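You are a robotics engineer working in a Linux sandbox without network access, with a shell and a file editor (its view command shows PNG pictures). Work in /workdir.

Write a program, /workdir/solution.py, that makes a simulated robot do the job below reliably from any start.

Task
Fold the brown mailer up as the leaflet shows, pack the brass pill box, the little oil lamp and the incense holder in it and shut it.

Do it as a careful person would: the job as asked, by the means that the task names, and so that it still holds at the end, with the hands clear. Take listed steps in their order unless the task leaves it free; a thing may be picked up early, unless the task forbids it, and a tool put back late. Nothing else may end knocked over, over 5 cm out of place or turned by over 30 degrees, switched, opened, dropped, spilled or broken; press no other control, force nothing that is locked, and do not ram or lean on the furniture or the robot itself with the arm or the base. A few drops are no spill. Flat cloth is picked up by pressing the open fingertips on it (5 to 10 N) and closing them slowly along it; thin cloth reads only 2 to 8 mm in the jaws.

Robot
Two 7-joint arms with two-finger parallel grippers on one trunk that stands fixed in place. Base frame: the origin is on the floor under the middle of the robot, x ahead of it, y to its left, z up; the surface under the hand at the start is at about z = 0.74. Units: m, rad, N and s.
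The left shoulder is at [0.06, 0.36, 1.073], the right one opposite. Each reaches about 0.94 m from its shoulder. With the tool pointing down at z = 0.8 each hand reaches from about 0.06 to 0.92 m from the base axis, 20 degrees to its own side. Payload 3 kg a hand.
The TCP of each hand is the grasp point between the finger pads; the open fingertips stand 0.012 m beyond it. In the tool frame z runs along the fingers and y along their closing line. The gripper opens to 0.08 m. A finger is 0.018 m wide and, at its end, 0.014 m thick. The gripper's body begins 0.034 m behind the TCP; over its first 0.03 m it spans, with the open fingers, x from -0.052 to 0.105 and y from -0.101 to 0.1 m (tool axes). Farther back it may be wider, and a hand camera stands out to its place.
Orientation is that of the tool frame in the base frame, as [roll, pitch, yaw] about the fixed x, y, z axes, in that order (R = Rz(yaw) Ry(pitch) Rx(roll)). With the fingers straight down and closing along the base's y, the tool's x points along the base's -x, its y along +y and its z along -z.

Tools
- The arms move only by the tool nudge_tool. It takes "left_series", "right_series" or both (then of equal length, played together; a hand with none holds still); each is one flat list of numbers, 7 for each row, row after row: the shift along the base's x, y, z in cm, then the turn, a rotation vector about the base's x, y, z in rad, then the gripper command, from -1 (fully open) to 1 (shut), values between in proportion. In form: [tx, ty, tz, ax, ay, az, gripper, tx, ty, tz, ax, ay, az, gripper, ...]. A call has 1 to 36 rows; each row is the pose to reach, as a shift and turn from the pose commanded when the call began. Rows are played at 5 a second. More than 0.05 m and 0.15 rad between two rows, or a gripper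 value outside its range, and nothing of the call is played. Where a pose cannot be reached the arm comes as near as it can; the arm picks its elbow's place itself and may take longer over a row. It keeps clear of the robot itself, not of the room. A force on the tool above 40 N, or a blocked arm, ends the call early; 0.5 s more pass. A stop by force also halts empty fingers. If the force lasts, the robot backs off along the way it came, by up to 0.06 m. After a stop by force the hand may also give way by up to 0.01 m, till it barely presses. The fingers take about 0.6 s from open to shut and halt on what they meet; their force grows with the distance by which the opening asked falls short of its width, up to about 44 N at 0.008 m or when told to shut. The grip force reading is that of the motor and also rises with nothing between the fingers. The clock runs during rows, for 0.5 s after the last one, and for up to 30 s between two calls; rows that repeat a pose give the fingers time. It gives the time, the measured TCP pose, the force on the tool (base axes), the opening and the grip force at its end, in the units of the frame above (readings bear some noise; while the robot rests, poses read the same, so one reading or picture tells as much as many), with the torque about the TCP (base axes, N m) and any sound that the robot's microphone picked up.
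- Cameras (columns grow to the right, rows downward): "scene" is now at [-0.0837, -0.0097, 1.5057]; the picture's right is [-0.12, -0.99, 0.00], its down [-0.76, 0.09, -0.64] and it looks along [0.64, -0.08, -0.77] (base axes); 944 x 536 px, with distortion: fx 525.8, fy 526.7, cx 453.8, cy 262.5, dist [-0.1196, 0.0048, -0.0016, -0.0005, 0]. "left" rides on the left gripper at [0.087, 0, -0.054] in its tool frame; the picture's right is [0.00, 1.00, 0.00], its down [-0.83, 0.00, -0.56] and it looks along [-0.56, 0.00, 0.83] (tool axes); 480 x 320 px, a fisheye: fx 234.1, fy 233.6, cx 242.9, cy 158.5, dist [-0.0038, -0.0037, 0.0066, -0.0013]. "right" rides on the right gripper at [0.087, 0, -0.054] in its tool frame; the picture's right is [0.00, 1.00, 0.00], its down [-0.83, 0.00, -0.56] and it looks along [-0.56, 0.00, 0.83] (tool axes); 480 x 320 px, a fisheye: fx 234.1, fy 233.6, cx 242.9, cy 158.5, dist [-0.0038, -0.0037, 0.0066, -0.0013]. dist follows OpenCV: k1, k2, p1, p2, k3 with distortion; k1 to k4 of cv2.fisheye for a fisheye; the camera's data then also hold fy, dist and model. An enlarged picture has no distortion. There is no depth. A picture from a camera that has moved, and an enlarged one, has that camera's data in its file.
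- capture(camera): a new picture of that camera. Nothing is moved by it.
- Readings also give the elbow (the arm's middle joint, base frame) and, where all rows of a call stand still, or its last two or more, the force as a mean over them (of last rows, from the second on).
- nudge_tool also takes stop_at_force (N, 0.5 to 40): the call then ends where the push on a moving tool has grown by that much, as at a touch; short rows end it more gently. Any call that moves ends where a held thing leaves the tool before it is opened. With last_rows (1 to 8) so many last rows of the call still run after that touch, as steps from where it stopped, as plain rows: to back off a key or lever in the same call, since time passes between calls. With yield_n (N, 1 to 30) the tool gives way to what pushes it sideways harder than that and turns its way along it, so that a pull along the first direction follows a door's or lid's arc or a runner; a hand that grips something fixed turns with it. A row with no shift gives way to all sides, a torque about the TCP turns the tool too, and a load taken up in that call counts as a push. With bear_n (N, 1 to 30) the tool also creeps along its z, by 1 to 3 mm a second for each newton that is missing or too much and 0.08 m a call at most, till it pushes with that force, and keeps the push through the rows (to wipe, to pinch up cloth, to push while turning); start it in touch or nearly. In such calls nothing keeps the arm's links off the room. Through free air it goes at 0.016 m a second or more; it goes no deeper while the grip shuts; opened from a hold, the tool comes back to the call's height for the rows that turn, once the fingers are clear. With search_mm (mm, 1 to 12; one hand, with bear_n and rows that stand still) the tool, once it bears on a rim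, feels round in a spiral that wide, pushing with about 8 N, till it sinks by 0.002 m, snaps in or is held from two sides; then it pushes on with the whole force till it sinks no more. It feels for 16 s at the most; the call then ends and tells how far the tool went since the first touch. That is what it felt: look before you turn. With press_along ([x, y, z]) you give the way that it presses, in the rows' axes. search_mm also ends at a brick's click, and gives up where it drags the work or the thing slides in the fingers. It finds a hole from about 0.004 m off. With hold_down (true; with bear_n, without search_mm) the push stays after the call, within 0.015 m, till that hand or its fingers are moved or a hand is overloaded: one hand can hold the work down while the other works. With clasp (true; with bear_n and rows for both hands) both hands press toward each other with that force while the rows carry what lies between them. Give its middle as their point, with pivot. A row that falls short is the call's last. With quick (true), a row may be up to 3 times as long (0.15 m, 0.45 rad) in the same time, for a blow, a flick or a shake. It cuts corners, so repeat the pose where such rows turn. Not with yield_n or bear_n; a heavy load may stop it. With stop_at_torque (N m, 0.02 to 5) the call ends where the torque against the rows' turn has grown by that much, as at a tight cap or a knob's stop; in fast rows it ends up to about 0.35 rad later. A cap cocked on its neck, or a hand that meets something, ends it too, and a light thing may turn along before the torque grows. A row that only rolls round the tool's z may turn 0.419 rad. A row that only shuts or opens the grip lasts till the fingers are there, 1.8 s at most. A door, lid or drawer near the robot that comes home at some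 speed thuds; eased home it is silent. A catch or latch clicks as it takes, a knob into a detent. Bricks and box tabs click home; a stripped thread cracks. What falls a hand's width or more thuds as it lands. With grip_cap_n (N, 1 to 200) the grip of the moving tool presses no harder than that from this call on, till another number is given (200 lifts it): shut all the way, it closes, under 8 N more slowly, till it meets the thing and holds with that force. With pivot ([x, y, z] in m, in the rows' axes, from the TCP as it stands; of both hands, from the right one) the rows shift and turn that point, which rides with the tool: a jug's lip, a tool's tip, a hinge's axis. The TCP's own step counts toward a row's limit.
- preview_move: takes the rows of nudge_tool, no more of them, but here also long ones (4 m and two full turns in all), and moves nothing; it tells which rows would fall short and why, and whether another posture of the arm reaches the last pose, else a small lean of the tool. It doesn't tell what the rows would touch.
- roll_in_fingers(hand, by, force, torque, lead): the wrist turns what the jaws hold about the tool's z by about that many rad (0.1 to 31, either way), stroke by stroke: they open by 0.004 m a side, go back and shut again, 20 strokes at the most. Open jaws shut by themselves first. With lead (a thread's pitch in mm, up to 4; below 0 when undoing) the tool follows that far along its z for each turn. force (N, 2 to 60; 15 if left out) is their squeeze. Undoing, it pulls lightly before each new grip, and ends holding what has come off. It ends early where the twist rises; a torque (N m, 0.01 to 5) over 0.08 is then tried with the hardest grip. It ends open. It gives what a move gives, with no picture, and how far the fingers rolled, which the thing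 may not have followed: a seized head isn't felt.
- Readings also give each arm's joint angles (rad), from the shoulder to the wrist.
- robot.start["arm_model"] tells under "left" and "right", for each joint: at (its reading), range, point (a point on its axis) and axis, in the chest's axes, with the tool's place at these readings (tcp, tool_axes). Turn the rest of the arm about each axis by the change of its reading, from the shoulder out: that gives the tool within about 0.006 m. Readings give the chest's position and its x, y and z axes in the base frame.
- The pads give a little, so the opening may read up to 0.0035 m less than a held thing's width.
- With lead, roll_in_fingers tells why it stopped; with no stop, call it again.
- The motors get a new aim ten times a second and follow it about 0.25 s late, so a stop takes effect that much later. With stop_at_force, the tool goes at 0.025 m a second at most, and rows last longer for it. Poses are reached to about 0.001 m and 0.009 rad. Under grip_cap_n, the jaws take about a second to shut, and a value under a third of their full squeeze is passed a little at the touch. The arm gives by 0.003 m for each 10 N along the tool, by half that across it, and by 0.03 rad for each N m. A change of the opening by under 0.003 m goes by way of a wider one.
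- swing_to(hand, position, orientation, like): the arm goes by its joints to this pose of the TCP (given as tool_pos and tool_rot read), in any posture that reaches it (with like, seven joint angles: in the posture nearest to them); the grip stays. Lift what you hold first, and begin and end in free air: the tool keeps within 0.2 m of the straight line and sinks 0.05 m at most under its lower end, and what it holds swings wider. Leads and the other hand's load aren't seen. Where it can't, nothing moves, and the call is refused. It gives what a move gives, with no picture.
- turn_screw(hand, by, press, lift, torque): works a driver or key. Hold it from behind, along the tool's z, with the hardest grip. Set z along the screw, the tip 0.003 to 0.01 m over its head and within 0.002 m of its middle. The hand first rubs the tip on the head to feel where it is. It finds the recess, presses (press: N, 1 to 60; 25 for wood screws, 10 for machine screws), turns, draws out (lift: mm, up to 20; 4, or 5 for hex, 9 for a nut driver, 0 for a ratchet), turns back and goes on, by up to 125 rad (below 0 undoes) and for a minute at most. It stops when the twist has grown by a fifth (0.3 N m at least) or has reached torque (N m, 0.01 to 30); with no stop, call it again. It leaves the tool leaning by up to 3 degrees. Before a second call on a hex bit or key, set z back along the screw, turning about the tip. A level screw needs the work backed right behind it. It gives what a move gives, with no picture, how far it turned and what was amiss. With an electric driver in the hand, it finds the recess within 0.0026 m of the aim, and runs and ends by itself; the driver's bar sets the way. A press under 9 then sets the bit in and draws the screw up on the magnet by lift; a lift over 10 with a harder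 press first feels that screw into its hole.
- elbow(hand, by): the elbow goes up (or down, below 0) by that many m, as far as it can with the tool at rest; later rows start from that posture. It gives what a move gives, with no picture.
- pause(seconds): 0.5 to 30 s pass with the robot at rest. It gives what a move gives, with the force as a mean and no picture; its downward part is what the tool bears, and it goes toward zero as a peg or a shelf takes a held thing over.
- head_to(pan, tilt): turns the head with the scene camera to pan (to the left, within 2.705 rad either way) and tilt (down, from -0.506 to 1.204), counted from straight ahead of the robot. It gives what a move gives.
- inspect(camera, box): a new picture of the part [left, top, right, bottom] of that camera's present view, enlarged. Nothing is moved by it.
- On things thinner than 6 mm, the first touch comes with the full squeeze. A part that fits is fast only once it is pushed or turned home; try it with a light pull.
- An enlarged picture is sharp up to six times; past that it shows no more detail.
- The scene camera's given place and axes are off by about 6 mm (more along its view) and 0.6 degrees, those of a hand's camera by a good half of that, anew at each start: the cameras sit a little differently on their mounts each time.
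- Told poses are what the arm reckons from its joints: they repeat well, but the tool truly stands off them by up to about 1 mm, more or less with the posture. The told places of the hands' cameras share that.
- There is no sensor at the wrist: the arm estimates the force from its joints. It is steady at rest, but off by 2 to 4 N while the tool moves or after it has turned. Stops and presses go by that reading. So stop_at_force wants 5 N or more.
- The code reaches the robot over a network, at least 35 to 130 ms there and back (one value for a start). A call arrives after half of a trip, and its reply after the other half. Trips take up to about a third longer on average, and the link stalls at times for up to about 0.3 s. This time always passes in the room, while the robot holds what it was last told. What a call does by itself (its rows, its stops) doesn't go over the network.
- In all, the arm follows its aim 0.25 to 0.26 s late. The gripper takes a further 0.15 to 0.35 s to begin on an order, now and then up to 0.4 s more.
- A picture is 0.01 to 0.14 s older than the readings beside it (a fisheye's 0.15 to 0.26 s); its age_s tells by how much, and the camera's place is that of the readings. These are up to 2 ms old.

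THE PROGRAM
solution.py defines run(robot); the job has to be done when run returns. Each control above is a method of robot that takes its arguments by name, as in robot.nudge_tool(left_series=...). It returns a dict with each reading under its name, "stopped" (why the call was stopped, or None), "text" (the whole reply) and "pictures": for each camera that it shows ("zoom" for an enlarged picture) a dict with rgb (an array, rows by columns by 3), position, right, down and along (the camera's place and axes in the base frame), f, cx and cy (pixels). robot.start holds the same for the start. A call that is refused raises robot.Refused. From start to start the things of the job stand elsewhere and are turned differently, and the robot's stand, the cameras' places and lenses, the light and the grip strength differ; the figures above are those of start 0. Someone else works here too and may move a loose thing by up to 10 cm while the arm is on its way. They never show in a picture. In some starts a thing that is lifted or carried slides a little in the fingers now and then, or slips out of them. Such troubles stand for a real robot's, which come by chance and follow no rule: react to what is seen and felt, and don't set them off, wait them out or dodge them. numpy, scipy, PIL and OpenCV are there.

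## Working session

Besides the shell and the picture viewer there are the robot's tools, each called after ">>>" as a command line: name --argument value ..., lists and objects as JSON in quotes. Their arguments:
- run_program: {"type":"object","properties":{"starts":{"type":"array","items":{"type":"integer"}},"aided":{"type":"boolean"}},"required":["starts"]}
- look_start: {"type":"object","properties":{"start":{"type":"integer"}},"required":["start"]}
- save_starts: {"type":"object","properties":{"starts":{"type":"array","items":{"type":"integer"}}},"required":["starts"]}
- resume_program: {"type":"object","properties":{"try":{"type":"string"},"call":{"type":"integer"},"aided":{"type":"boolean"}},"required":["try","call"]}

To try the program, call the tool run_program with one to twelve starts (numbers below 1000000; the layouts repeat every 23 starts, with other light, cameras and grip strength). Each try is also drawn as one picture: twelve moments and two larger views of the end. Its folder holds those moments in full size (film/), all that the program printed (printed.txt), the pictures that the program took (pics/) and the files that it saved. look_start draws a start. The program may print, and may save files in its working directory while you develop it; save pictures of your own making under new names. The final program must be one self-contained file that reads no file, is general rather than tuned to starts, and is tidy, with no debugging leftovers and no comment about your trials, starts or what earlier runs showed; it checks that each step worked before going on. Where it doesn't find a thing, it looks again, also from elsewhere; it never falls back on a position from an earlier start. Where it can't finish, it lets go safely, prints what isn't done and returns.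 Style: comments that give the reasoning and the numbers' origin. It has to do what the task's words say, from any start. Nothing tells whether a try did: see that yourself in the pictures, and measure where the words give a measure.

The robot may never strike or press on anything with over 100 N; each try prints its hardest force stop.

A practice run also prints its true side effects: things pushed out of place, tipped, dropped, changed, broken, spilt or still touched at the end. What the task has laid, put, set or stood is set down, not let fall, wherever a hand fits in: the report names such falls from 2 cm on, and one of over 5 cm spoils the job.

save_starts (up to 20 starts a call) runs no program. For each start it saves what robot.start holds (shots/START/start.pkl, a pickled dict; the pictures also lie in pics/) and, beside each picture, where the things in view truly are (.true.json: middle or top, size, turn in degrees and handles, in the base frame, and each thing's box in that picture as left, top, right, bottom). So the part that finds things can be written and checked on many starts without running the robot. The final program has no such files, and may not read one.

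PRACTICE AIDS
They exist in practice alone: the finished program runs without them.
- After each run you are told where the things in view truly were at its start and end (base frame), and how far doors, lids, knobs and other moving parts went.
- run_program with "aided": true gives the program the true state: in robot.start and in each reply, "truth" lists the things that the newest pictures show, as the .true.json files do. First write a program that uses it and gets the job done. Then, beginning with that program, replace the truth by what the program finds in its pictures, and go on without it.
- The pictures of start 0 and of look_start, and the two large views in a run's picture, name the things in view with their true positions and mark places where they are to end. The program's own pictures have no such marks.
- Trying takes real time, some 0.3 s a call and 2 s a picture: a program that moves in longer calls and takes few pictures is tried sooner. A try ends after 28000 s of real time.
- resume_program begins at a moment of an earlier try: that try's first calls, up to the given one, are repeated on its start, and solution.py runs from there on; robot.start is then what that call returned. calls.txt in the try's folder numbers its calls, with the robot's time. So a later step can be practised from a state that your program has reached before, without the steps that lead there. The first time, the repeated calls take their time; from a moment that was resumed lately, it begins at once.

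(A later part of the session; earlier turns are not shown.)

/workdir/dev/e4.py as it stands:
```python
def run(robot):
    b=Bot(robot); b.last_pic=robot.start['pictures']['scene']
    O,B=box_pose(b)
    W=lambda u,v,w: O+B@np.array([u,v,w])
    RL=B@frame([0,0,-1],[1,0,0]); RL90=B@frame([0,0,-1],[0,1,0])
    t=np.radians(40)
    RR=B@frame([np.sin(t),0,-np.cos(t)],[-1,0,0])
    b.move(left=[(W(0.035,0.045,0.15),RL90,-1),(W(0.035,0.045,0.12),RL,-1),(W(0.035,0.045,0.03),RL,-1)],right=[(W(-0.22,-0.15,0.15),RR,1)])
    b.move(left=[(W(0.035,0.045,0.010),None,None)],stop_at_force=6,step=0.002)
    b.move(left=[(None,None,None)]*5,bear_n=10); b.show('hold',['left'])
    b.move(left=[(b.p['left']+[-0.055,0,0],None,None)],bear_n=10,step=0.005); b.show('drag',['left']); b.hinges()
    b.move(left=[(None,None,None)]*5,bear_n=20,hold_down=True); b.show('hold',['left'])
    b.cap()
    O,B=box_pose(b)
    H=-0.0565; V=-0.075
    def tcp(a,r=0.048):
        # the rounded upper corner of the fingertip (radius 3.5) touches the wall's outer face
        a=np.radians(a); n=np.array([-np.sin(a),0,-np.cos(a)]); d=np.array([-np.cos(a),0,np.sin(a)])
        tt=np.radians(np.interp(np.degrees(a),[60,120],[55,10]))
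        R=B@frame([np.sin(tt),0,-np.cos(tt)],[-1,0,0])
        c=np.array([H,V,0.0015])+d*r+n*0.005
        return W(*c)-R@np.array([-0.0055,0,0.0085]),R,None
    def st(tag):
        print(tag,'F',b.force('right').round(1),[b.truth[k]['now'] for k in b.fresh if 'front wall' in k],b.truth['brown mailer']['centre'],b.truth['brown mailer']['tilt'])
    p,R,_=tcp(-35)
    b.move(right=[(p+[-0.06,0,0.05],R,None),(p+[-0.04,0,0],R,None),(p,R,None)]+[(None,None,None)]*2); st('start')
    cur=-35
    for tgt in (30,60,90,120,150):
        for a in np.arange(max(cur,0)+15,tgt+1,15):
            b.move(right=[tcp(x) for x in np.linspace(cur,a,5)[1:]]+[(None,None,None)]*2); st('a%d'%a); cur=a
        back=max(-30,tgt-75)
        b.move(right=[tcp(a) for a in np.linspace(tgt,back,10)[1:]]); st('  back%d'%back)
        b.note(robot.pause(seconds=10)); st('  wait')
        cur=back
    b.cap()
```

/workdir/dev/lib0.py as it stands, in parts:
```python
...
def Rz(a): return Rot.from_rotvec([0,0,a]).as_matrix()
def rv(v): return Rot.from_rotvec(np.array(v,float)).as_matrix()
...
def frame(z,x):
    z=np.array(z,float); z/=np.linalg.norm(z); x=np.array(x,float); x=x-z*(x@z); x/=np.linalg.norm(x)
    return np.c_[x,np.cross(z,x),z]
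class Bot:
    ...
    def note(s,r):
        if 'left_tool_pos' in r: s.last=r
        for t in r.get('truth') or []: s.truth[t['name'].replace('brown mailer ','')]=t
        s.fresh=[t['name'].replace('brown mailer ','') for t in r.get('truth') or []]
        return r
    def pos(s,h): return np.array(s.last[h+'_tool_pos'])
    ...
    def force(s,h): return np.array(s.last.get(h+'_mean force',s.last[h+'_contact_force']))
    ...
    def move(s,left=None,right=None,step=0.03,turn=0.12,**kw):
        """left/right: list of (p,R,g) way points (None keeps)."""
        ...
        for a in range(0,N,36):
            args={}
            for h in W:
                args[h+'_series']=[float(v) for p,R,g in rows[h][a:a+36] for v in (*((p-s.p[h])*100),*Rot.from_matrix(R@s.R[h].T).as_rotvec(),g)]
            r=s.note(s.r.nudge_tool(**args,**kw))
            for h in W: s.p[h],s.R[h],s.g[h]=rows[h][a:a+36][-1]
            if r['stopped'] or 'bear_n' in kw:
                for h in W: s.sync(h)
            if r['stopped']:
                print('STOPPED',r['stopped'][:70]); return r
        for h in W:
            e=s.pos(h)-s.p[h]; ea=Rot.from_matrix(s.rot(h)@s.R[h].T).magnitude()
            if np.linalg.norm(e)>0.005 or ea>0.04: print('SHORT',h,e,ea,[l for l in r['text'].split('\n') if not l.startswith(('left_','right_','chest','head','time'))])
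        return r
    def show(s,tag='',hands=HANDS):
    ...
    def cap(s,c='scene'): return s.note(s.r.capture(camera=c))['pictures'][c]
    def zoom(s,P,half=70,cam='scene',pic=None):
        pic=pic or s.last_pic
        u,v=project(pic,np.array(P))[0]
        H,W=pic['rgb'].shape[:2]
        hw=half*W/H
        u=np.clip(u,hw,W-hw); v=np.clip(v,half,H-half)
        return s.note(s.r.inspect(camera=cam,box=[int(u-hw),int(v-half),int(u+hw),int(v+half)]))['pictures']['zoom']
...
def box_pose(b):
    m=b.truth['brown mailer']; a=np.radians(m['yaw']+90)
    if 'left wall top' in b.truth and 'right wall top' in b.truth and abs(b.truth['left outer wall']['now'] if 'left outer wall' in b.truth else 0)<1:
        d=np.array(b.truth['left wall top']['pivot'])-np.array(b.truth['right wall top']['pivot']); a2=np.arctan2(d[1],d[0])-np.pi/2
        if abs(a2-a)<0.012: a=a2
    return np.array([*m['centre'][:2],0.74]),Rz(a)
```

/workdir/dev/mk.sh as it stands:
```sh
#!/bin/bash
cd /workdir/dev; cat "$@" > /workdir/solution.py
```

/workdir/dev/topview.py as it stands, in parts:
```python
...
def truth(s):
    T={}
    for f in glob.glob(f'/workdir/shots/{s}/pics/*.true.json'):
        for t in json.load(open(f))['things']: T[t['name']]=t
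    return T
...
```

View /workdir/pics/m.png

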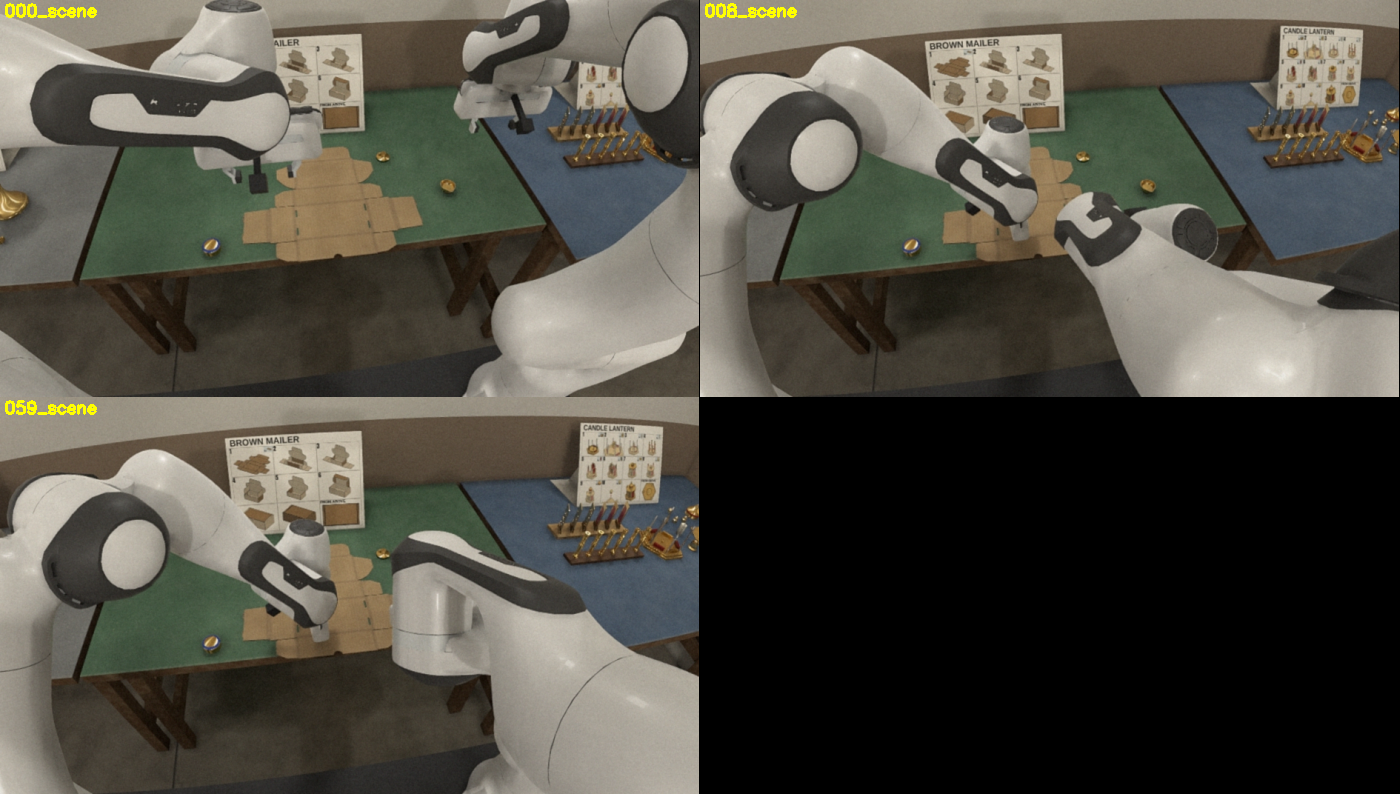

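```bash
cd /workdir
cd dev; cat > kin.py <<'EOF'
import pickle, numpy as np
from scipy.spatial.transform import Rotation as Rot
from scipy.optimize import least_squares
M=pickle.load(open('/workdir/shots/9/start.pkl','rb'))['arm_model']
CH=np.array([0,0,1.073])
def rod(a,t):
    K=np.array([[0,-a[2],a[1]],[a[2],0,-a[0]],[-a[1],a[0],0]]); return np.eye(3)+np.sin(t)*K+(1-np.cos(t))*K@K
def fk(h,q):
    m=M[h]; R=np.eye(3); t=np.zeros(3); pts=[]; axs=[]
    for a,p,q0,qi in zip(m['axis'],m['point'],m['at'],q):
        a=np.array(a)/np.linalg.norm(a); p=np.array(p)
        pts.append(R@p+t+CH); axs.append(R@a)
        Ri=rod(a,qi-q0); t=t+R@(p-Ri@p); R=R@Ri
    return R@np.array(m['tcp'])+t+CH, R@np.array(m['tool_axes']).T, np.array(pts), np.array(axs)
def ik(h,p,R,q0=None,iters=60):
    m=M[h]; lo,hi=np.array(m['range']).T; q=np.array(m['at'] if q0 is None else q0,float)
    for i in range(iters):
        P,Q,pts,axs=fk(h,q); e=np.r_[p-P,0.3*Rot.from_matrix(R@Q.T).as_rotvec()]
        if np.abs(e).max()<1e-4: break
        J=np.r_[np.cross(axs,P-pts).T,0.3*axs.T]; w=np.ones(7)
        for _ in range(3):
            Jw=J*w; dq=w*(Jw.T@np.linalg.solve(Jw@Jw.T+1e-4*np.eye(6),e))
            bad=((q+dq>hi)&(dq>0))|((q+dq<lo)&(dq<0))
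            if not bad.any(): break
            w[bad]=0.0
        q=np.clip(q+dq*min(1,0.3/(np.abs(dq).max()+1e-9)),lo,hi)
    return q,np.abs(e).max(),np.minimum(q-lo,hi-q),pts
EOF
cat > t.py <<'EOF'
from kin import *
from lib0 import frame
np.set_printoptions(precision=2,suppress=True)
for p,t in (([0.33,-0.245,0.89],40),([0.40,-0.05,0.72],45),([0.40,-0.05,0.72],55),([0.33,-0.05,0.72],45),([0.33,0.05,0.72],45)):
    t=np.radians(t); q,e,m,pts=ik('right',np.array(p),frame([np.sin(t),0,-np.cos(t)],[-1,0,0])); print(p,q,'%.4f'%e,'wrist',pts[4],'elbow',pts[3])
EOF
python3 t.py
python3 - <<'EOF'
s=open('/workdir/dev/lib0.py').read()
s=s.replace("""            if r['stopped']:
""","""            if 'out of reach' in r['text']:
                raise RuntimeError([l[:250] for l in r['text'].split('\\n') if 'out of reach' in l or 'joint angles' in l or 'tool_pos' in l])
            if r['stopped']:
""")
s=s.replace("print('SHORT',h,e,ea,[l for l in r['text'].split('\\n') if not l.startswith(('left_','right_','chest','head','time'))])","print('SHORT',h,e,round(ea,3))")
open('/workdir/dev/lib0.py','w').write(s)
s=open('/workdir/dev/e4.py').read()
s=s.replace("W(-0.22,-0.15,0.15),RR,1","W(-0.15,-0.12,0.12),RR,1").replace("t=np.radians(40)","t=np.radians(20)").replace("[55,10]","[45,10]").replace("[-0.06,0,0.05]","[-0.04,0,0.07]").replace("[-0.04,0,0],R","[-0.035,0,0],R").replace("tcp(-35)","tcp(-20)").replace("cur=-35","cur=-20").replace("max(-30,","max(-20,")
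open('/workdir/dev/e4.py','w').write(s)
EOF
./mk.sh lib0.py e4.py
```

```text
[0.33, -0.245, 0.89] [-0.45  0.5   0.93  1.96 -0.74  0.97  0.92] 0.3039 wrist [ 0.55 -0.18  1.16] elbow [ 0.26 -0.39  1.33]
[0.4, -0.05, 0.72] [ 0.12  0.47  0.36  1.96 -0.18  1.06  0.56] 0.3193 wrist [ 0.54 -0.14  1.09] elbow [ 0.27 -0.31  1.32]
[0.4, -0.05, 0.72] [ 0.1   0.43  0.37  1.96 -0.19  1.06  0.56] 0.3576 wrist [ 0.54 -0.14  1.12] elbow [ 0.26 -0.31  1.33]
[0.33, -0.05, 0.72] [ 0.14  0.49  0.34  1.96 -0.24  1.06  0.56] 0.3163 wrist [ 0.54 -0.14  1.08] elbow [ 0.27 -0.3   1.32]
[0.33, 0.05, 0.72] [ 0.18  0.47  0.31  1.96 -0.12  1.06  0.56] 0.3241 wrist [ 0.54 -0.13  1.09] elbow [ 0.26 -0.3   1.32]
```

>>> run_program --starts '[9]' --aided true

```text
start 9: the program ran to its end; ended at 135 s after 44 calls; force stops 1, the hardest at 40 N; side effects: mailer is still touched; picture: runs/010_start9/film.png
truly, at the start (base frame, m): brown mailer middle [0.574, 0.016, 0.741], turned -95.0 degrees; brass pill box middle [0.748, 0.362, 0.751], turned 105.0 degrees; brown mailer inside top [0.578, 0.016, 0.743], turned -95.0 degrees; little oil lamp middle [0.58, -0.299, 0.75], turned 128.0 degrees; incense holder middle [0.791, -0.204, 0.751], turned 92.0 degrees; brown mailer right inner wall middle [0.557, -0.182, 0.741], turned to 0.0 degrees (shut 90.0, open 0.0); brown mailer left inner wall middle [0.592, 0.215, 0.741], turned to 0.0 degrees (shut 90.0, open 0.0); brown mailer right wall top middle [0.56, -0.148, 0.741], turned to 0.0 degrees (shut 90.0, open 0.0); brown mailer left wall top middle [0.589, 0.181, 0.741], turned to 0.0 degrees (shut 90.0, open 0.0); brown mailer right back ear middle [0.65, -0.111, 0.741], turned to 0.0 degrees (shut 90.0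, open 0.0); brown mailer right outer wall middle [0.563, -0.113, 0.741], turned to -0.0 degrees (shut 90.0, open 0.0); brown mailer left outer wall middle [0.586, 0.146, 0.741], turned to -0.0 degrees (shut 90.0, open 0.0); brown mailer left back ear middle [0.671, 0.128, 0.741], turned to 0.0 degrees (shut 90.0, open 0.0); brown mailer right lid wing middle [0.739, -0.109, 0.741], turned to 0.0 degrees (shut 90.0, open 0.0); brown mailer left front ear middle [0.498, 0.143, 0.741], turned to -0.0 degrees (shut 90.0, open 0.0); brown mailer right front ear middle [0.477, -0.096, 0.741], turned to -0.0 degrees (shut 90.0, open 0.0)
truly, at the end (base frame, m): brown mailer middle [0.599, 0.026, 0.741], turned -76.0 degrees; brass pill box middle [0.748, 0.362, 0.751], turned 105.0 degrees; brown mailer inside top [0.603, 0.027, 0.743], turned -76.0 degrees; little oil lamp middle [0.58, -0.299, 0.75], turned 128.0 degrees; incense holder middle [0.791, -0.204, 0.751], turned 92.0 degrees; brown mailer front wall middle [0.526, 0.008, 0.767], turned to 54.3 degrees (shut 90.0, open 0.0); brown mailer left front ear middle [0.498, 0.125, 0.766], turned to 0.0 degrees (shut 90.0, open 0.0); brown mailer left outer wall middle [0.568, 0.153, 0.742], turned to 0.0 degrees (shut 90.0, open 0.0); brown mailer right front ear middle [0.556, -0.108, 0.766], turned to 0.0 degrees (shut 90.0, open 0.0); brown mailer back wall middle [0.684, 0.048, 0.741], turned to -0.0 degrees (shut 90.0, open 0.0); brown mailer left wall top middle [0.559, 0.186, 0.742], turned to -0.0 degrees (shut 90.0, open 0.0); brown mailer left back ear middle [0.654, 0.164, 0.742], turned to 0.1 degrees (shut 90.0, open 0.0); brown mailer left inner wall middle [0.551, 0.22, 0.742], turned to -0.0 degrees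 (shut 90.0, open 0.0); brown mailer right outer wall middle [0.63, -0.1, 0.742], turned to 0.0 degrees (shut 90.0, open 0.0); brown mailer right back ear middle [0.712, -0.069, 0.742], turned to 0.1 degrees (shut 90.0, open 0.0); brown mailer right wall top middle [0.638, -0.134, 0.742], turned to 0.0 degrees (shut 90.0, open 0.0)
truly, parts that move: brown mailer right inner wall turns from 90 (shut) to 0 (open) degrees: 0 at the start, 0 to 0 on the way, -0 at the end; brown mailer left inner wall turns from 90 (shut) to 0 (open) degrees: 0 at the start, 0 to 0 on the way, -0 at the end; brown mailer right wall top turns from 90 (shut) to 0 (open) degrees: 0 at the start, 0 to 0 on the way, 0 at the end; brown mailer left wall top turns from 90 (shut) to 0 (open) degrees: 0 at the start, 0 to 0 on the way, -0 at the end; brown mailer right back ear turns from 90 (shut) to 0 (open) degrees: 0 at the start, 0 to 0.1 on the way, 0.1 at the end; brown mailer right outer wall turns from 90 (shut) to 0 (open) degrees: -0 at the start, -0 to 0.1 on the way, 0 at the end; brown mailer left outer wall turns from 90 (shut) to 0 (open) degrees: -0 at the start, -0 to 0.1 on the way, 0 at the end; brown mailer left back ear turns from 90 (shut) to 0 (open) degrees: 0 at the start, 0 to 0.1 on the way, 0.1 at the end
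g t=14.2 | l p[0.5598 0.0575 0.7551] e[0. 0. 0.] F[4.1 2.1 9.7] w0.0798
    box [0.548, 0.015, 0.741] -94.0 0 {'bw': 0.0, 'fw': 0.1, 'lbe': 0.0, 'lfe': 0.0, 'liw': -0.0, 'low': 0.0, 'lwt': -0.0, 'lid': 0.0, 'rfe': 0.0, 'row': 0.0, 'rwt': -0.0}
hold t=15.9 | l p[0.5599 0.0575 0.755 ] e[0. 0. 0.] F[-0.6  5.1 19.2] w0.0798
start F [-8.7 -3.5 -2.7] [2.5] [0.549, 0.014, 0.741] 0
a15 F [-3.7 -1.5 -4.8] [22.2] [0.549, 0.014, 0.741] 0
a30 F [-1.6 -0.8 -5.4] [32.6] [0.549, 0.014, 0.741] 0
  back-20 F [-5.8 -1.1  4.6] [13.4] [0.549, 0.014, 0.741] 0
  wait F [-5.6 -0.7  4. ] [13.4] [0.549, 0.014, 0.741] 0
a15 F [-2.4 -0.6 -3.1] [22.5] [0.549, 0.014, 0.741] 0
a30 F [-2.5 -1.9 -4.6] [32.3] [0.549, 0.014, 0.741] 0
a45 F [-2.8 -0.6 -4.5] [43.7] [0.549, 0.014, 0.741] 0
a60 F [-3.8 -2.2 -5.4] [57.8] [0.55, 0.014, 0.741] 0
  back-15 F [-4.2 -1.3  0.9] [19.8] [0.551, 0.014, 0.741] 0
  wait F [-2.2 -0.2 -1. ] [19.8] [0.551, 0.014, 0.741] 0
a15 F [-2.3 -2.2 -2. ] [20.7] [0.551, 0.014, 0.741] 0
a30 F [-1.7 -0.5 -2.9] [31.2] [0.551, 0.014, 0.741] 0
a45 F [-2.7 -2.  -3.3] [42.5] [0.551, 0.014, 0.741] 0
a60 F [-5.6 -2.2 -3.9] [56.0] [0.551, 0.014, 0.741] 0
a75 F [-5.2 -1.4 -6.1] [70.2] [0.551, 0.014, 0.741] 0
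a90 F [-4.3 -1.6 -2.4] [84.8] [0.551, 0.014, 0.741] 0
  back15 F [-0.9 -1.4 -0.6] [42.0] [0.551, 0.014, 0.741] 0
  wait F [-1.4 -1.3 -0.1] [42.0] [0.551, 0.014, 0.741] 0
a30 F [-0.9 -1.4 -2. ] [42.0] [0.551, 0.014, 0.741] 0
a45 F [-2.5 -0.1 -0.7] [42.7] [0.551, 0.014, 0.741] 0
a60 F [-2.5 -0.9 -2.3] [56.7] [0.551, 0.014, 0.741] 0
a75 F [-4.4 -1.1 -3.6] [71.0] [0.551, 0.014, 0.741] 0
a90 F [-5.4  0.7 -2.3] [85.3] [0.551, 0.014, 0.741] 0
a105 F [-5.5 -1.2 -2.9] [99.4] [0.551, 0.014, 0.741] 0
a120 F [-12.6  -2.1   4.7] [98.6] [0.557, 0.015, 0.741] 0
  back45 F [ 0.2 -1.3 -1.7] [53.6] [0.557, 0.015, 0.741] 0
  wait F [ 0.1 -1.  -2.1] [53.6] [0.557, 0.015, 0.741] 0
a60 F [-1.4 -1.5 -1.6] [53.6] [0.557, 0.015, 0.741] 0
a75 F [-2.4 -1.6 -2. ] [61.6] [0.557, 0.015, 0.741] 0
a90 F [-3.5  0.2 -2.4] [74.8] [0.557, 0.015, 0.741] 0
a105 F [-3.2  1.2 -2.4] [88.7] [0.557, 0.015, 0.741] 0
a120 F [-11.   -0.4   4. ] [97.3] [0.558, 0.014, 0.741] 0
SHORT right [-0.0038  0.0002  0.0039] 0.007
a135 F [-17.   -5.2  11. ] [94.7] [0.564, 0.016, 0.741] 0
STOPPED stopped in row 4 (left hand): the force on the tool passed its limit a
a150 F [-0.5 -0.4 -1.4] [85.8] [0.573, 0.019, 0.742] 0
  back75 F [-1.2 -2.3 -1.5] [54.3] [0.599, 0.026, 0.742] 0
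  wait F [-0.6 -1.9  0.2] [54.3] [0.599, 0.026, 0.741] 0
```

```bash
cd /workdir
cd dev; python3 - <<'EOF'
s=open('kin.py').read()
s=s.replace("R=np.eye(3); t=np.zeros(3)","R=np.eye(3); t=np.zeros(3)")
print(s.count('tool_axes'))
s=open('e4.py').read()
s=s.replace("""    b.move(left=[(None,None,None)]*5,bear_n=20,hold_down=True)""","""    O,B=box_pose(b); RL=B@frame([0,0,-1],[1,0,0])
    b.move(left=[(b.p['left']+[0,0,0.01],None,None),(W(0.047,0.04,0.022),RL,None)])
    b.move(left=[(W(0.047,0.04,0.010),None,None)],stop_at_force=6,step=0.002)
    b.move(left=[(None,None,None)]*5,bear_n=25,hold_down=True)""")
s=s.replace("(30,60,90,120,150)","(105,120,135,150,165)").replace("np.arange(max(cur,0)+15,tgt+1,15)","[tgt]").replace("np.linspace(cur,a,5)","np.linspace(cur,a,25)").replace("seconds=10","seconds=3").replace("tgt-75","tgt-65").replace("V=-0.075","V=-0.08")
open('e4.py','w').write(s)
EOF
./mk.sh lib0.py e4.py
cat > t.py <<'EOF'
from kin import *
d=pickle.load(open('/workdir/shots/3/start.pkl','rb'))
for h in ('left','right'):
    P,Q,pts,axs=fk(h,d[h+'_joint angles']); print(P,d[h+'_tool_pos'],np.round(Q,2).tolist(),pts[3],d[h+'_elbow'])
print(M['right'])
EOF
python3 t.py
```

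```text
1
[0.64157374 0.14649387 1.03254907] [0.6415, 0.1472, 1.0325] [[-1.0, 0.0, 0.0], [0.0, 1.0, 0.0], [-0.0, 0.0, -1.0]] [0.20948933 0.31051797 1.3591348 ] [0.209, 0.3108, 1.3591]
[ 0.53843126 -0.40487723  1.06707239] [0.5384, -0.4054, 1.0669] [[-1.0, -0.0, 0.0], [-0.0, 1.0, -0.0], [-0.0, -0.0, -1.0]] [ 0.07997649 -0.36133077  1.39899131] [0.0801, -0.361, 1.3989]
{'at': [0.17349, 0.12584, 0.07871, 1.95878, -0.01169, 1.05819, 0.25691], 'range': [[-2.86234, 2.86234], [-1.72788, 1.72788], [-2.86234, 2.86234], [0.10472, 3.03687], [-2.86234, 2.86234], [-0.57596, 3.12414], [-3.64774, 2.07694]], 'point': [[0.06, -0.36, 0.0], [0.06, -0.36, 0.0], [0.0991, -0.3532, 0.3135], [0.1783, -0.3327, 0.3032], [0.5412, -0.2382, 0.1864], [0.5412, -0.2382, 0.1864], [0.6262, -0.2159, 0.0793]], 'axis': [[0.0, 0.0, 1.0], [-0.1726, 0.985, 0.0], [0.1236, 0.0217, 0.9921], [-0.2489, 0.9685, 0.0099], [0.8424, 0.2215, -0.4912], [-0.2545, 0.9671, -0.0003], [-0.0007, -0.0005, -1.0]], 'slides': [False, False, False, False, False, False, False], 'tcp': [0.6262, -0.2159, -0.0207], 'tool_axes': [[-1.0, -0.0004, 0.0007], [-0.0004, 1.0, -0.0005], [-0.0007, -0.0005, -1.0]]}
```

>>> run_program --starts '[9]' --aided true

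```text
start 9: the program crashed; ended at 41 s after 13 calls; force stops 0; side effects: mailer is still touched; mailer front is still touched; picture: runs/011_start9/film.png
truly, at the start (base frame, m): brown mailer middle [0.574, 0.016, 0.741], turned -95.0 degrees; brass pill box middle [0.748, 0.362, 0.751], turned 105.0 degrees; brown mailer inside top [0.578, 0.016, 0.743], turned -95.0 degrees; little oil lamp middle [0.58, -0.299, 0.75], turned 128.0 degrees; incense holder middle [0.791, -0.204, 0.751], turned 92.0 degrees; brown mailer right inner wall middle [0.557, -0.182, 0.741], turned to 0.0 degrees (shut 90.0, open 0.0); brown mailer left inner wall middle [0.592, 0.215, 0.741], turned to 0.0 degrees (shut 90.0, open 0.0); brown mailer right wall top middle [0.56, -0.148, 0.741], turned to 0.0 degrees (shut 90.0, open 0.0); brown mailer left wall top middle [0.589, 0.181, 0.741], turned to 0.0 degrees (shut 90.0, open 0.0); brown mailer right back ear middle [0.65, -0.111, 0.741], turned to 0.0 degrees (shut 90.0, open 0.0); brown mailer right outer wall middle [0.563, -0.113, 0.741], turned to -0.0 degrees (shut 90.0, open 0.0); brown mailer left outer wall middle [0.586, 0.146, 0.741], turned to -0.0 degrees (shut 90.0, open 0.0); brown mailer left back ear middle [0.671, 0.128, 0.741], turned to 0.0 degrees (shut 90.0, open 0.0); brown mailer right lid wing middle [0.739, -0.109, 0.741], turned to 0.0 degrees (shut 90.0, open 0.0); brown mailer left front ear middle [0.498, 0.143, 0.741], turned to -0.0 degrees (shut 90.0, open 0.0); brown mailer right front ear middle [0.477, -0.096, 0.741], turned to -0.0 degrees (shut 90.0, open 0.0)
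truly, at the end (base frame, m): brown mailer middle [0.552, 0.012, 0.742], turned -93.0 degrees; brass pill box middle [0.748, 0.362, 0.751], turned 105.0 degrees; brown mailer inside top [0.556, 0.012, 0.743], turned -93.0 degrees; little oil lamp middle [0.58, -0.299, 0.75], turned 128.0 degrees; incense holder middle [0.791, -0.204, 0.751], turned 92.0 degrees; brown mailer right front ear middle [0.495, -0.105, 0.771], turned to 0.0 degrees (shut 90.0, open 0.0); brown mailer back wall middle [0.64, 0.008, 0.741], turned to 0.1 degrees (shut 90.0, open 0.0); brown mailer front wall middle [0.502, 0.015, 0.772], turned to 101.2 degrees (shut 90.0, open 0.0); brown mailer left back ear middle [0.644, 0.128, 0.742], turned to 0.1 degrees (shut 90.0, open 0.0); brown mailer right outer wall middle [0.546, -0.117, 0.742], turned to 0.7 degrees (shut 90.0, open 0.0); brown mailer left outer wall middle [0.558, 0.142, 0.742], turned to 0.9 degrees (shut 90.0, open 0.0); brown mailer right wall top middle [0.544, -0.152, 0.742], turned to 0.0 degrees (shut 90.0, open 0.0); brown mailer left front ear middle [0.507, 0.135, 0.771], turned to 0.0 degrees (shut 90.0, open 0.0); brown mailer left wall top middle [0.56, 0.177, 0.742], turned to -0.0 degrees (shut 90.0, open 0.0); brown mailer lid middle [0.726, 0.004, 0.742], turned to -0.0 degrees (shut 90.0, open 0.0); brown mailer right inner wall middle [0.542, -0.187, 0.743], turned to 0.0 degrees (shut 90.0, open 0.0)
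truly, parts that move: brown mailer right inner wall turns from 90 (shut) to 0 (open) degrees: 0 at the start, 0 to 0 on the way, 0 at the end; brown mailer left inner wall turns from 90 (shut) to 0 (open) degrees: 0 at the start, 0 to 0 on the way, -0 at the end; brown mailer right wall top turns from 90 (shut) to 0 (open) degrees: 0 at the start, 0 to 0 on the way, 0 at the end; brown mailer left wall top turns from 90 (shut) to 0 (open) degrees: 0 at the start, 0 to 0 on the way, -0 at the end; brown mailer right back ear turns from 90 (shut) to 0 (open) degrees: 0 at the start, 0 to 0.1 on the way, 0.1 at the end; brown mailer right outer wall turns from 90 (shut) to 0 (open) degrees: -0 at the start, -0 to 0.7 on the way, 0.7 at the end; brown mailer left outer wall turns from 90 (shut) to 0 (open) degrees: -0 at the start, -0 to 1 on the way, 0.9 at the end; brown mailer left back ear turns from 90 (shut) to 0 (open) degrees: 0 at the start, 0 to 0.1 on the way, 0.1 at the end
STOPPED stopped in row 10 (left hand): the force on the tool changed by as muc
hold t=11.1 | l p[0.6133 0.058  0.7548] e[0. 0. 0.] F[-3.4  2.2  9.3] w0.0801
drag t=13.9 | l p[0.5605 0.0577 0.755 ] e[0. 0. 0.] F[ 4.1  1.8 10.4] w0.0798
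    box [0.547, 0.015, 0.741] -94.0 0 {'bw': 0.0, 'fw': 0.1, 'lbe': 0.0, 'lfe': 0.0, 'liw': -0.0, 'llw': 0.0, 'low': 0.0, 'lwt': 0.0, 'lid': 0.0, 'rfe': 0.0, 'row': 0.1}
SHORT left [-0.003   0.0002 -0.0049] 0.01
STOPPED stopped in row 3 (left hand): the force on the tool changed by as much
hold t=18.1 | l p[0.5945 0.0515 0.7548] e[0. 0. 0.] F[-7.4  4.8 21.2] w0.0801
start F [-6.7 -1.7 -1.6] [3.0] [0.549, 0.014, 0.742] 0
a105 F [-5.6 -0.5 -2.6] [97.5] [0.552, 0.012, 0.742] 1
  back40 F [ 0.2 -1.7 -0.8] [48.6] [0.552, 0.012, 0.741] 0
  wait F [-0.2 -1.7 -1.3] [48.6] [0.552, 0.012, 0.741] 0
Traceback (most recent call last):
  File "solution.py", line 126, in run
    b.move(right=[tcp(x) for x in np.linspace(cur,a,25)[1:]]+[(None,None,None)]*2); st('a%d'%a); cur=a
    ~~~~~~^^^^^^^^^^^^^^^^^^^^^^^^^^^^^^^^^^^^^^^^^^^^^^^^^^^^^^^^^^^^^^^^^^^^^^^^
  File "solution.py", line 56, in move
    raise RuntimeError([l[:250] for l in r['text'].split('\n') if 'out of reach' in l or 'joint angles' in l or 'tool_pos' in l])
RuntimeError: ['left_tool_pos: [0.5974, 0.0502, 0.7549]', 'left_joint angles: [0.07, 0.803, 0.45, 1.873, -0.595, 0.599, -2.295]', 'right_tool_pos: [0.4867, -0.0608, 0.7961]', 'right_joint angles: [1.073, 0.473, -0.435, 2.431, -0.229, 0.061, 0.998]', 'right hand out of reach, approached as far as the arm can: row 22 (row 22: the arm would meet the other arm; short by 0.005 m and 0.052 rad)']
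```

```bash
cd /workdir
cd dev; python3 - <<'EOF'
s=open('kin.py').read()
s=s.replace("            bad=(","            dq*=min(1,0.2/(np.abs(dq).max()+1e-9))\n            bad=(")
open('kin.py','w').write(s)
EOF
cat > e5.py <<'EOF'
import re
def run(robot):
    b=Bot(robot)
    def T(yaw,lean=(0,0)):
        # yaw: camera direction in degrees (180 = toward robot); lean: top of the hand leans toward +x, +y (deg)
        return rv([-np.radians(lean[1]),np.radians(lean[0]),0])@frame([0,0,-1],[np.cos(np.radians(yaw)),np.sin(np.radians(yaw)),0])
    P=np.array([0.52,0.05,0.93]); first=True
    for ln,RL in (('L90',T(90)),('L180',T(180)),('L90 lean35',T(90,(0,35))),('L180 lean30',T(180,(0,30)))):
        b.move(right=[([0.5,-0.3,1.0],T(180),1)]); b.move(left=[(P,RL,1)])
        for rn,RR in (('R-90',T(-90)),('R180',T(180)),('R-90 lean35',T(-90,(0,-35))),('R180 leanx-35',T(180,(-35,0)))):
            out=[]
            for dx,dz in ((0,0),(0,0.05),(-0.06,0),(-0.1,0.03),(-0.14,0.03),(0.1,0.03)):
                ys=np.arange(-0.3,0.051,0.01); rows=[]
                for y in ys:
                    rows+=[*((P+[dx,y,dz]-b.p['right'])*100),*Rot.from_matrix(RR@b.R['right'].T).as_rotvec(),1]
                r=robot.preview_move(right_series=[float(v) for v in rows])
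                if first: print(r['text'][:700],r.keys()); first=False
                m=re.search(r'rows? (\d+)',r['text'])
                why='arm' if 'other arm' in r['text'] else 'body' if 'body' in r['text'] else '?'
                out.append('%.0f%s'%(ys[int(m.group(1))-1]*100,why) if m else 'free')
            print(ln,'|',rn,out)
EOF
./mk.sh lib0.py e5.py
```

```text
(no output)
```

>>> run_program --starts '[9]' --aided true

```text
start 9: the program ran to its end; ended at 33 s after 104 calls; force stops 0; side effects: none; picture: runs/012_start9/film.png
truly, at the start (base frame, m): brown mailer middle [0.574, 0.016, 0.741], turned -95.0 degrees; brass pill box middle [0.748, 0.362, 0.751], turned 105.0 degrees; brown mailer inside top [0.578, 0.016, 0.743], turned -95.0 degrees; little oil lamp middle [0.58, -0.299, 0.75], turned 128.0 degrees; incense holder middle [0.791, -0.204, 0.751], turned 92.0 degrees; brown mailer right inner wall middle [0.557, -0.182, 0.741], turned to 0.0 degrees (shut 90.0, open 0.0); brown mailer left inner wall middle [0.592, 0.215, 0.741], turned to 0.0 degrees (shut 90.0, open 0.0); brown mailer right wall top middle [0.56, -0.148, 0.741], turned to 0.0 degrees (shut 90.0, open 0.0); brown mailer left wall top middle [0.589, 0.181, 0.741], turned to 0.0 degrees (shut 90.0, open 0.0); brown mailer right back ear middle [0.65, -0.111, 0.741], turned to 0.0 degrees (shut 90.0, open 0.0); brown mailer right outer wall middle [0.563, -0.113, 0.741], turned to -0.0 degrees (shut 90.0, open 0.0); brown mailer left outer wall middle [0.586, 0.146, 0.741], turned to -0.0 degrees (shut 90.0, open 0.0); brown mailer left back ear middle [0.671, 0.128, 0.741], turned to 0.0 degrees (shut 90.0, open 0.0); brown mailer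 right lid wing middle [0.739, -0.109, 0.741], turned to 0.0 degrees (shut 90.0, open 0.0); brown mailer left front ear middle [0.498, 0.143, 0.741], turned to -0.0 degrees (shut 90.0, open 0.0); brown mailer right front ear middle [0.477, -0.096, 0.741], turned to -0.0 degrees (shut 90.0, open 0.0)
truly, at the end (base frame, m): brown mailer middle [0.574, 0.016, 0.741], turned -95.0 degrees; brass pill box middle [0.748, 0.362, 0.751], turned 105.0 degrees; brown mailer inside top [0.578, 0.016, 0.743], turned -95.0 degrees; little oil lamp middle [0.58, -0.299, 0.75], turned 128.0 degrees; incense holder middle [0.791, -0.204, 0.751], turned 92.0 degrees; brown mailer front wall middle [0.487, 0.024, 0.741], turned to 0.0 degrees (shut 90.0, open 0.0); brown mailer left front ear middle [0.498, 0.143, 0.741], turned to -0.0 degrees (shut 90.0, open 0.0); brown mailer left outer wall middle [0.586, 0.146, 0.741], turned to -0.0 degrees (shut 90.0, open 0.0); brown mailer back wall middle [0.662, 0.009, 0.741], turned to -0.0 degrees (shut 90.0, open 0.0); brown mailer left wall top middle [0.589, 0.181, 0.741], turned to 0.0 degrees (shut 90.0, open 0.0); brown mailer right front ear middle [0.477, -0.096, 0.741], turned to -0.0 degrees (shut 90.0, open 0.0); brown mailer right outer wall middle [0.563, -0.113, 0.741], turned to -0.0 degrees (shut 90.0, open 0.0); brown mailer left back ear middle [0.671, 0.128, 0.741], turned to 0.0 degrees (shut 90.0, open 0.0); brown mailer left inner wall middle [0.592, 0.215, 0.741], turned to 0.0 degrees (shut 90.0, open 0.0); brown mailer right wall top middle [0.56, -0.148, 0.741], turned to 0.0 degrees (shut 90.0, open 0.0); brown mailer right back ear middle [0.65, -0.111, 0.741], turned to 0.0 degrees (shut 90.0, open 0.0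)
truly, parts that move: brown mailer right inner wall turns from 90 (shut) to 0 (open) degrees: 0 at the start, 0 to 0 on the way, 0 at the end; brown mailer left inner wall turns from 90 (shut) to 0 (open) degrees: 0 at the start, 0 to 0 on the way, 0 at the end; brown mailer right wall top turns from 90 (shut) to 0 (open) degrees: 0 at the start, 0 to 0 on the way, 0 at the end; brown mailer left wall top turns from 90 (shut) to 0 (open) degrees: 0 at the start, 0 to 0 on the way, 0 at the end; brown mailer right back ear turns from 90 (shut) to 0 (open) degrees: 0 at the start, 0 to 0 on the way, 0 at the end; brown mailer right outer wall turns from 90 (shut) to 0 (open) degrees: -0 at the start, -0 to -0 on the way, -0 at the end; brown mailer left outer wall turns from 90 (shut) to 0 (open) degrees: -0 at the start, -0 to -0 on the way, -0 at the end; brown mailer left back ear turns from 90 (shut) to 0 (open) degrees: 0 at the start, 0 to 0 on the way, 0 at the end
right hand would fall short: row 22, 23, 24, 25, 26, 27, 28, 29, 30, 31, 32, 33, 34, 35, 36 (row 22: the arm would meet the other arm; short by 0.009 m and 0.0 rad; no clear posture reaches the last pose from here) dict_keys(['stopped', 'text', 'right hand would fall short', 'truth', 'pictures'])
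L90 | R-90 ['-9arm', '-9arm', '-10arm', '-10arm', '-10arm', '-5arm']
L90 | R180 ['-9arm', '-14arm', '-10arm', '-10arm', '-11arm', '-5arm']
L90 | R-90 lean35 ['1arm', '-1arm', '3arm', '0arm', '0arm', 'free']
L90 | R180 leanx-35 ['-10arm', '-10arm', '-7arm', '-5arm', '-30body', '-8arm']
L180 | R-90 ['-9arm', '-9arm', '-9arm', '-10arm', '-10arm', '-5arm']
L180 | R180 ['-9arm', '-14arm', '-9arm', '-10arm', '-11arm', '-5arm']
L180 | R-90 lean35 ['0arm', '-1arm', '3arm', '-1arm', '-1arm', '5arm']
L180 | R180 leanx-35 ['-10arm', '-11arm', '-7arm', '-6arm', '-30body', '-8arm']
L90 lean35 | R-90 ['-4arm', '-4arm', '-5arm', '-5arm', '-2arm', '0?']
L90 lean35 | R180 ['-4arm', '-5arm', '-5arm', '-5arm', '-2arm', '0?']
L90 lean35 | R-90 lean35 ['free', 'free', 'free', 'free', 'free', 'free']
L90 lean35 | R180 leanx-35 ['-1arm', '-4arm', 'free', 'free', '-30body', '-5arm']
L180 lean30 | R-90 ['-6arm', '-4arm', '-7arm', '-7arm', '-5arm', '-1arm']
L180 lean30 | R180 ['-6arm', '-6arm', '-7arm', '-7arm', '-5arm', '-1arm']
L180 lean30 | R-90 lean35 ['3arm', 'free', 'free', '5arm', 'free', 'free']
L180 lean30 | R180 leanx-35 ['-4arm', '-6arm', '5arm', 'free', '-30body', '-7arm']
```

```bash
cd /workdir
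cd dev; cat > lib1.py <<'EOF'
rad=np.radians
def aim(cam,lu=0,lv=0):
    """tool axes in box frame; cam: heading of camera side (deg, 90=left); top of hand leans toward +u by lu, toward +v by lv"""
    return rv([-rad(lv),0,0])@rv([0,rad(lu),0])@frame([0,0,-1],[np.cos(rad(cam)),np.sin(rad(cam)),0])
def reach(R,n,half=0.0135):
    """how far the fingertips stand out from the TCP along unit n (same axes as R)"""
    m=R.T@np.array(n,float)
    return abs(m[0])*0.0055+abs(m[1])*half+m[2]*0.0085+0.0035*np.hypot(m[0],m[2])
def tip(R,point,n,half=0.0135):
    """TCP so that the middle of the fingertip stands over point and its surface touches the plane through point with outward normal n"""
    n=np.array(n,float); c=R@np.array([0,0,0.0085])
    return np.array(point,float)-c+n*(reach(R,-n,half)+c@n)
class Job(Bot):
    def locate(s):
        m=s.truth['brown mailer']; s.O=np.array([*m['centre'][:2],0.74]); s.B=Rz(rad(m['yaw']+90))
        a=[]
        for n,(x,y) in (('right outer wall',(0,-.0983)),('left outer wall',(0,.0983))):
            if n in s.fresh: a.append(np.array(s.truth[n]['pivot'][:2]))
        if len(a)==2:
            d=a[1]-a[0]; s.B=Rz((np.arctan2(d[1],d[0])-np.pi/2+rad(m['yaw']+90))/2)
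    def go(s,left=None,right=None,**kw):
        cv=lambda w: None if w is None else [(None if p is None else s.O+s.B@np.array(p,float),None if R is None else s.B@R,g) for p,R,g in w]
        return s.move(left=cv(left),right=cv(right),**kw)
    def one(s,h,w,**kw): return s.go(**{h:w},**kw)
    def at(s,h): return s.B.T@(s.pos(h)-s.O)
    def cmd(s,h): return s.B.T@(s.p[h]-s.O)
    def ori(s,h): return s.B.T@s.R[h]
    def F(s,h): return s.B.T@s.force(h)
    def st(s,tag,h=None,keys=None):
        m=s.truth['brown mailer']
        ab=lambda n:''.join(w[0] for w in n.split()) if n!='lid' else n
        hs={ab(n):s.truth[n]['now'] for n in sorted(s.fresh) if 'now' in s.truth[n] and abs(s.truth[n]['now'])>1.5}
        print(tag,*([h[0],(s.at(h)*1000).round(0),'F',s.F(h).round(1)] if h else []),m['centre'],m['yaw'],m['tilt'],' '.join(f'{k}={v:.0f}' for k,v in hs.items()))
    def look(s,p=(0,0,0.03),half=70):
        return s.zoom(s.O+s.B@np.array(p),half=half)
    def hold(s,h,u,v,R,g=-1,n=25,high=0.09):
        half=0.0135+0.02*(1-g)
        p=tip(R,[u,v,0.003],[0,0,1],half)
        s.one(h,[(p+[0,0,high],R,g),(p+[0,0,0.008],R,g)])
        s.one(h,[(p+[0,0,0.001],R,g)]*2)
        s.one(h,[(None,None,None)]*6,bear_n=n,hold_down=True,press_along=[0,0,-1])
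STILL=(None,None,None)
EOF
cat > e6.py <<'EOF'
def run(robot):
    b=Job(robot); b.last_pic=robot.start['pictures']['scene']; b.locate()
    RL=aim(90,0,30); RR=aim(-90,0,-30)
    b.go(left=[([0.05,0.12,0.2],RL,-1)],right=[([-0.1,-0.12,0.2],RR,1)])
    b.hold('left',0.08,0.02,RL); b.st('hold','left')
    V=-0.026; H=-0.0565; L=0.063
    p=tip(RR,[H-L-0.0135-0.008,V,0.0],[0,0,1])
    b.go(right=[(p+[0,0,0.05],RR,1),(p+[0,0,0.004],RR,1)]); b.cap()
    b.go(right=[(p,RR,1)]*3); b.st('down','right')
    b.go(right=[(p+[0.016,0,0],RR,1)],stop_at_force=6,step=0.002); b.st('edge','right')
    p0=b.cmd('right'); p0[2]=p[2]
    def arc(a,press):
        d=np.interp(a,[35,80],[0,0.009]); a=rad(a)
        if a<=np.pi/2: e=np.array([L-L*np.cos(a)-0.0015*np.sin(a),0,0.0015+L*np.sin(a)-0.0015*np.cos(a)-d])
        else: e=np.array([L-(L-d)*np.cos(a)-0.0015*np.sin(a),0,0.0015+(L-d)*np.sin(a)-0.0015*np.cos(a)])
        return (p0+e+[press,0,0],None,None)
    pr=lambda a: np.interp(a,[25,70],[0.004,0.001])
    b.go(right=[arc(0,0.004)]*3); b.st('press','right')
    cur=0
    for t in (10,25,45,70,95,115):
        b.go(right=[arc(a,pr(a)) for a in np.linspace(cur,t,9)[1:]]); b.st('a%d'%t,'right'); cur=t
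        if b.truth['front wall']['now']<5: return
    b.look()
    b.go(right=[arc(a,0) for a in np.linspace(cur,45,9)[1:]]); b.st('back','right')
    b.go(left=[(b.cmd('left')+[0,0,0.02],None,None)])
    b.hold('left',0.13,0.02,RL,high=0.02); b.st('hold','left')
    cur=45
    for t in (130,145,160,172):
        b.go(right=[arc(a,0.001) for a in np.linspace(cur,t,20)[1:]]); b.st('a%d'%t,'right')
        b.go(right=[arc(a,0) for a in np.linspace(t,60,12)[1:]]); b.st(' back','right'); cur=60
    b.note(robot.pause(seconds=20)); b.st('wait'); b.look()
EOF
./mk.sh lib0.py lib1.py e6.py
```

```text
(no output)
```

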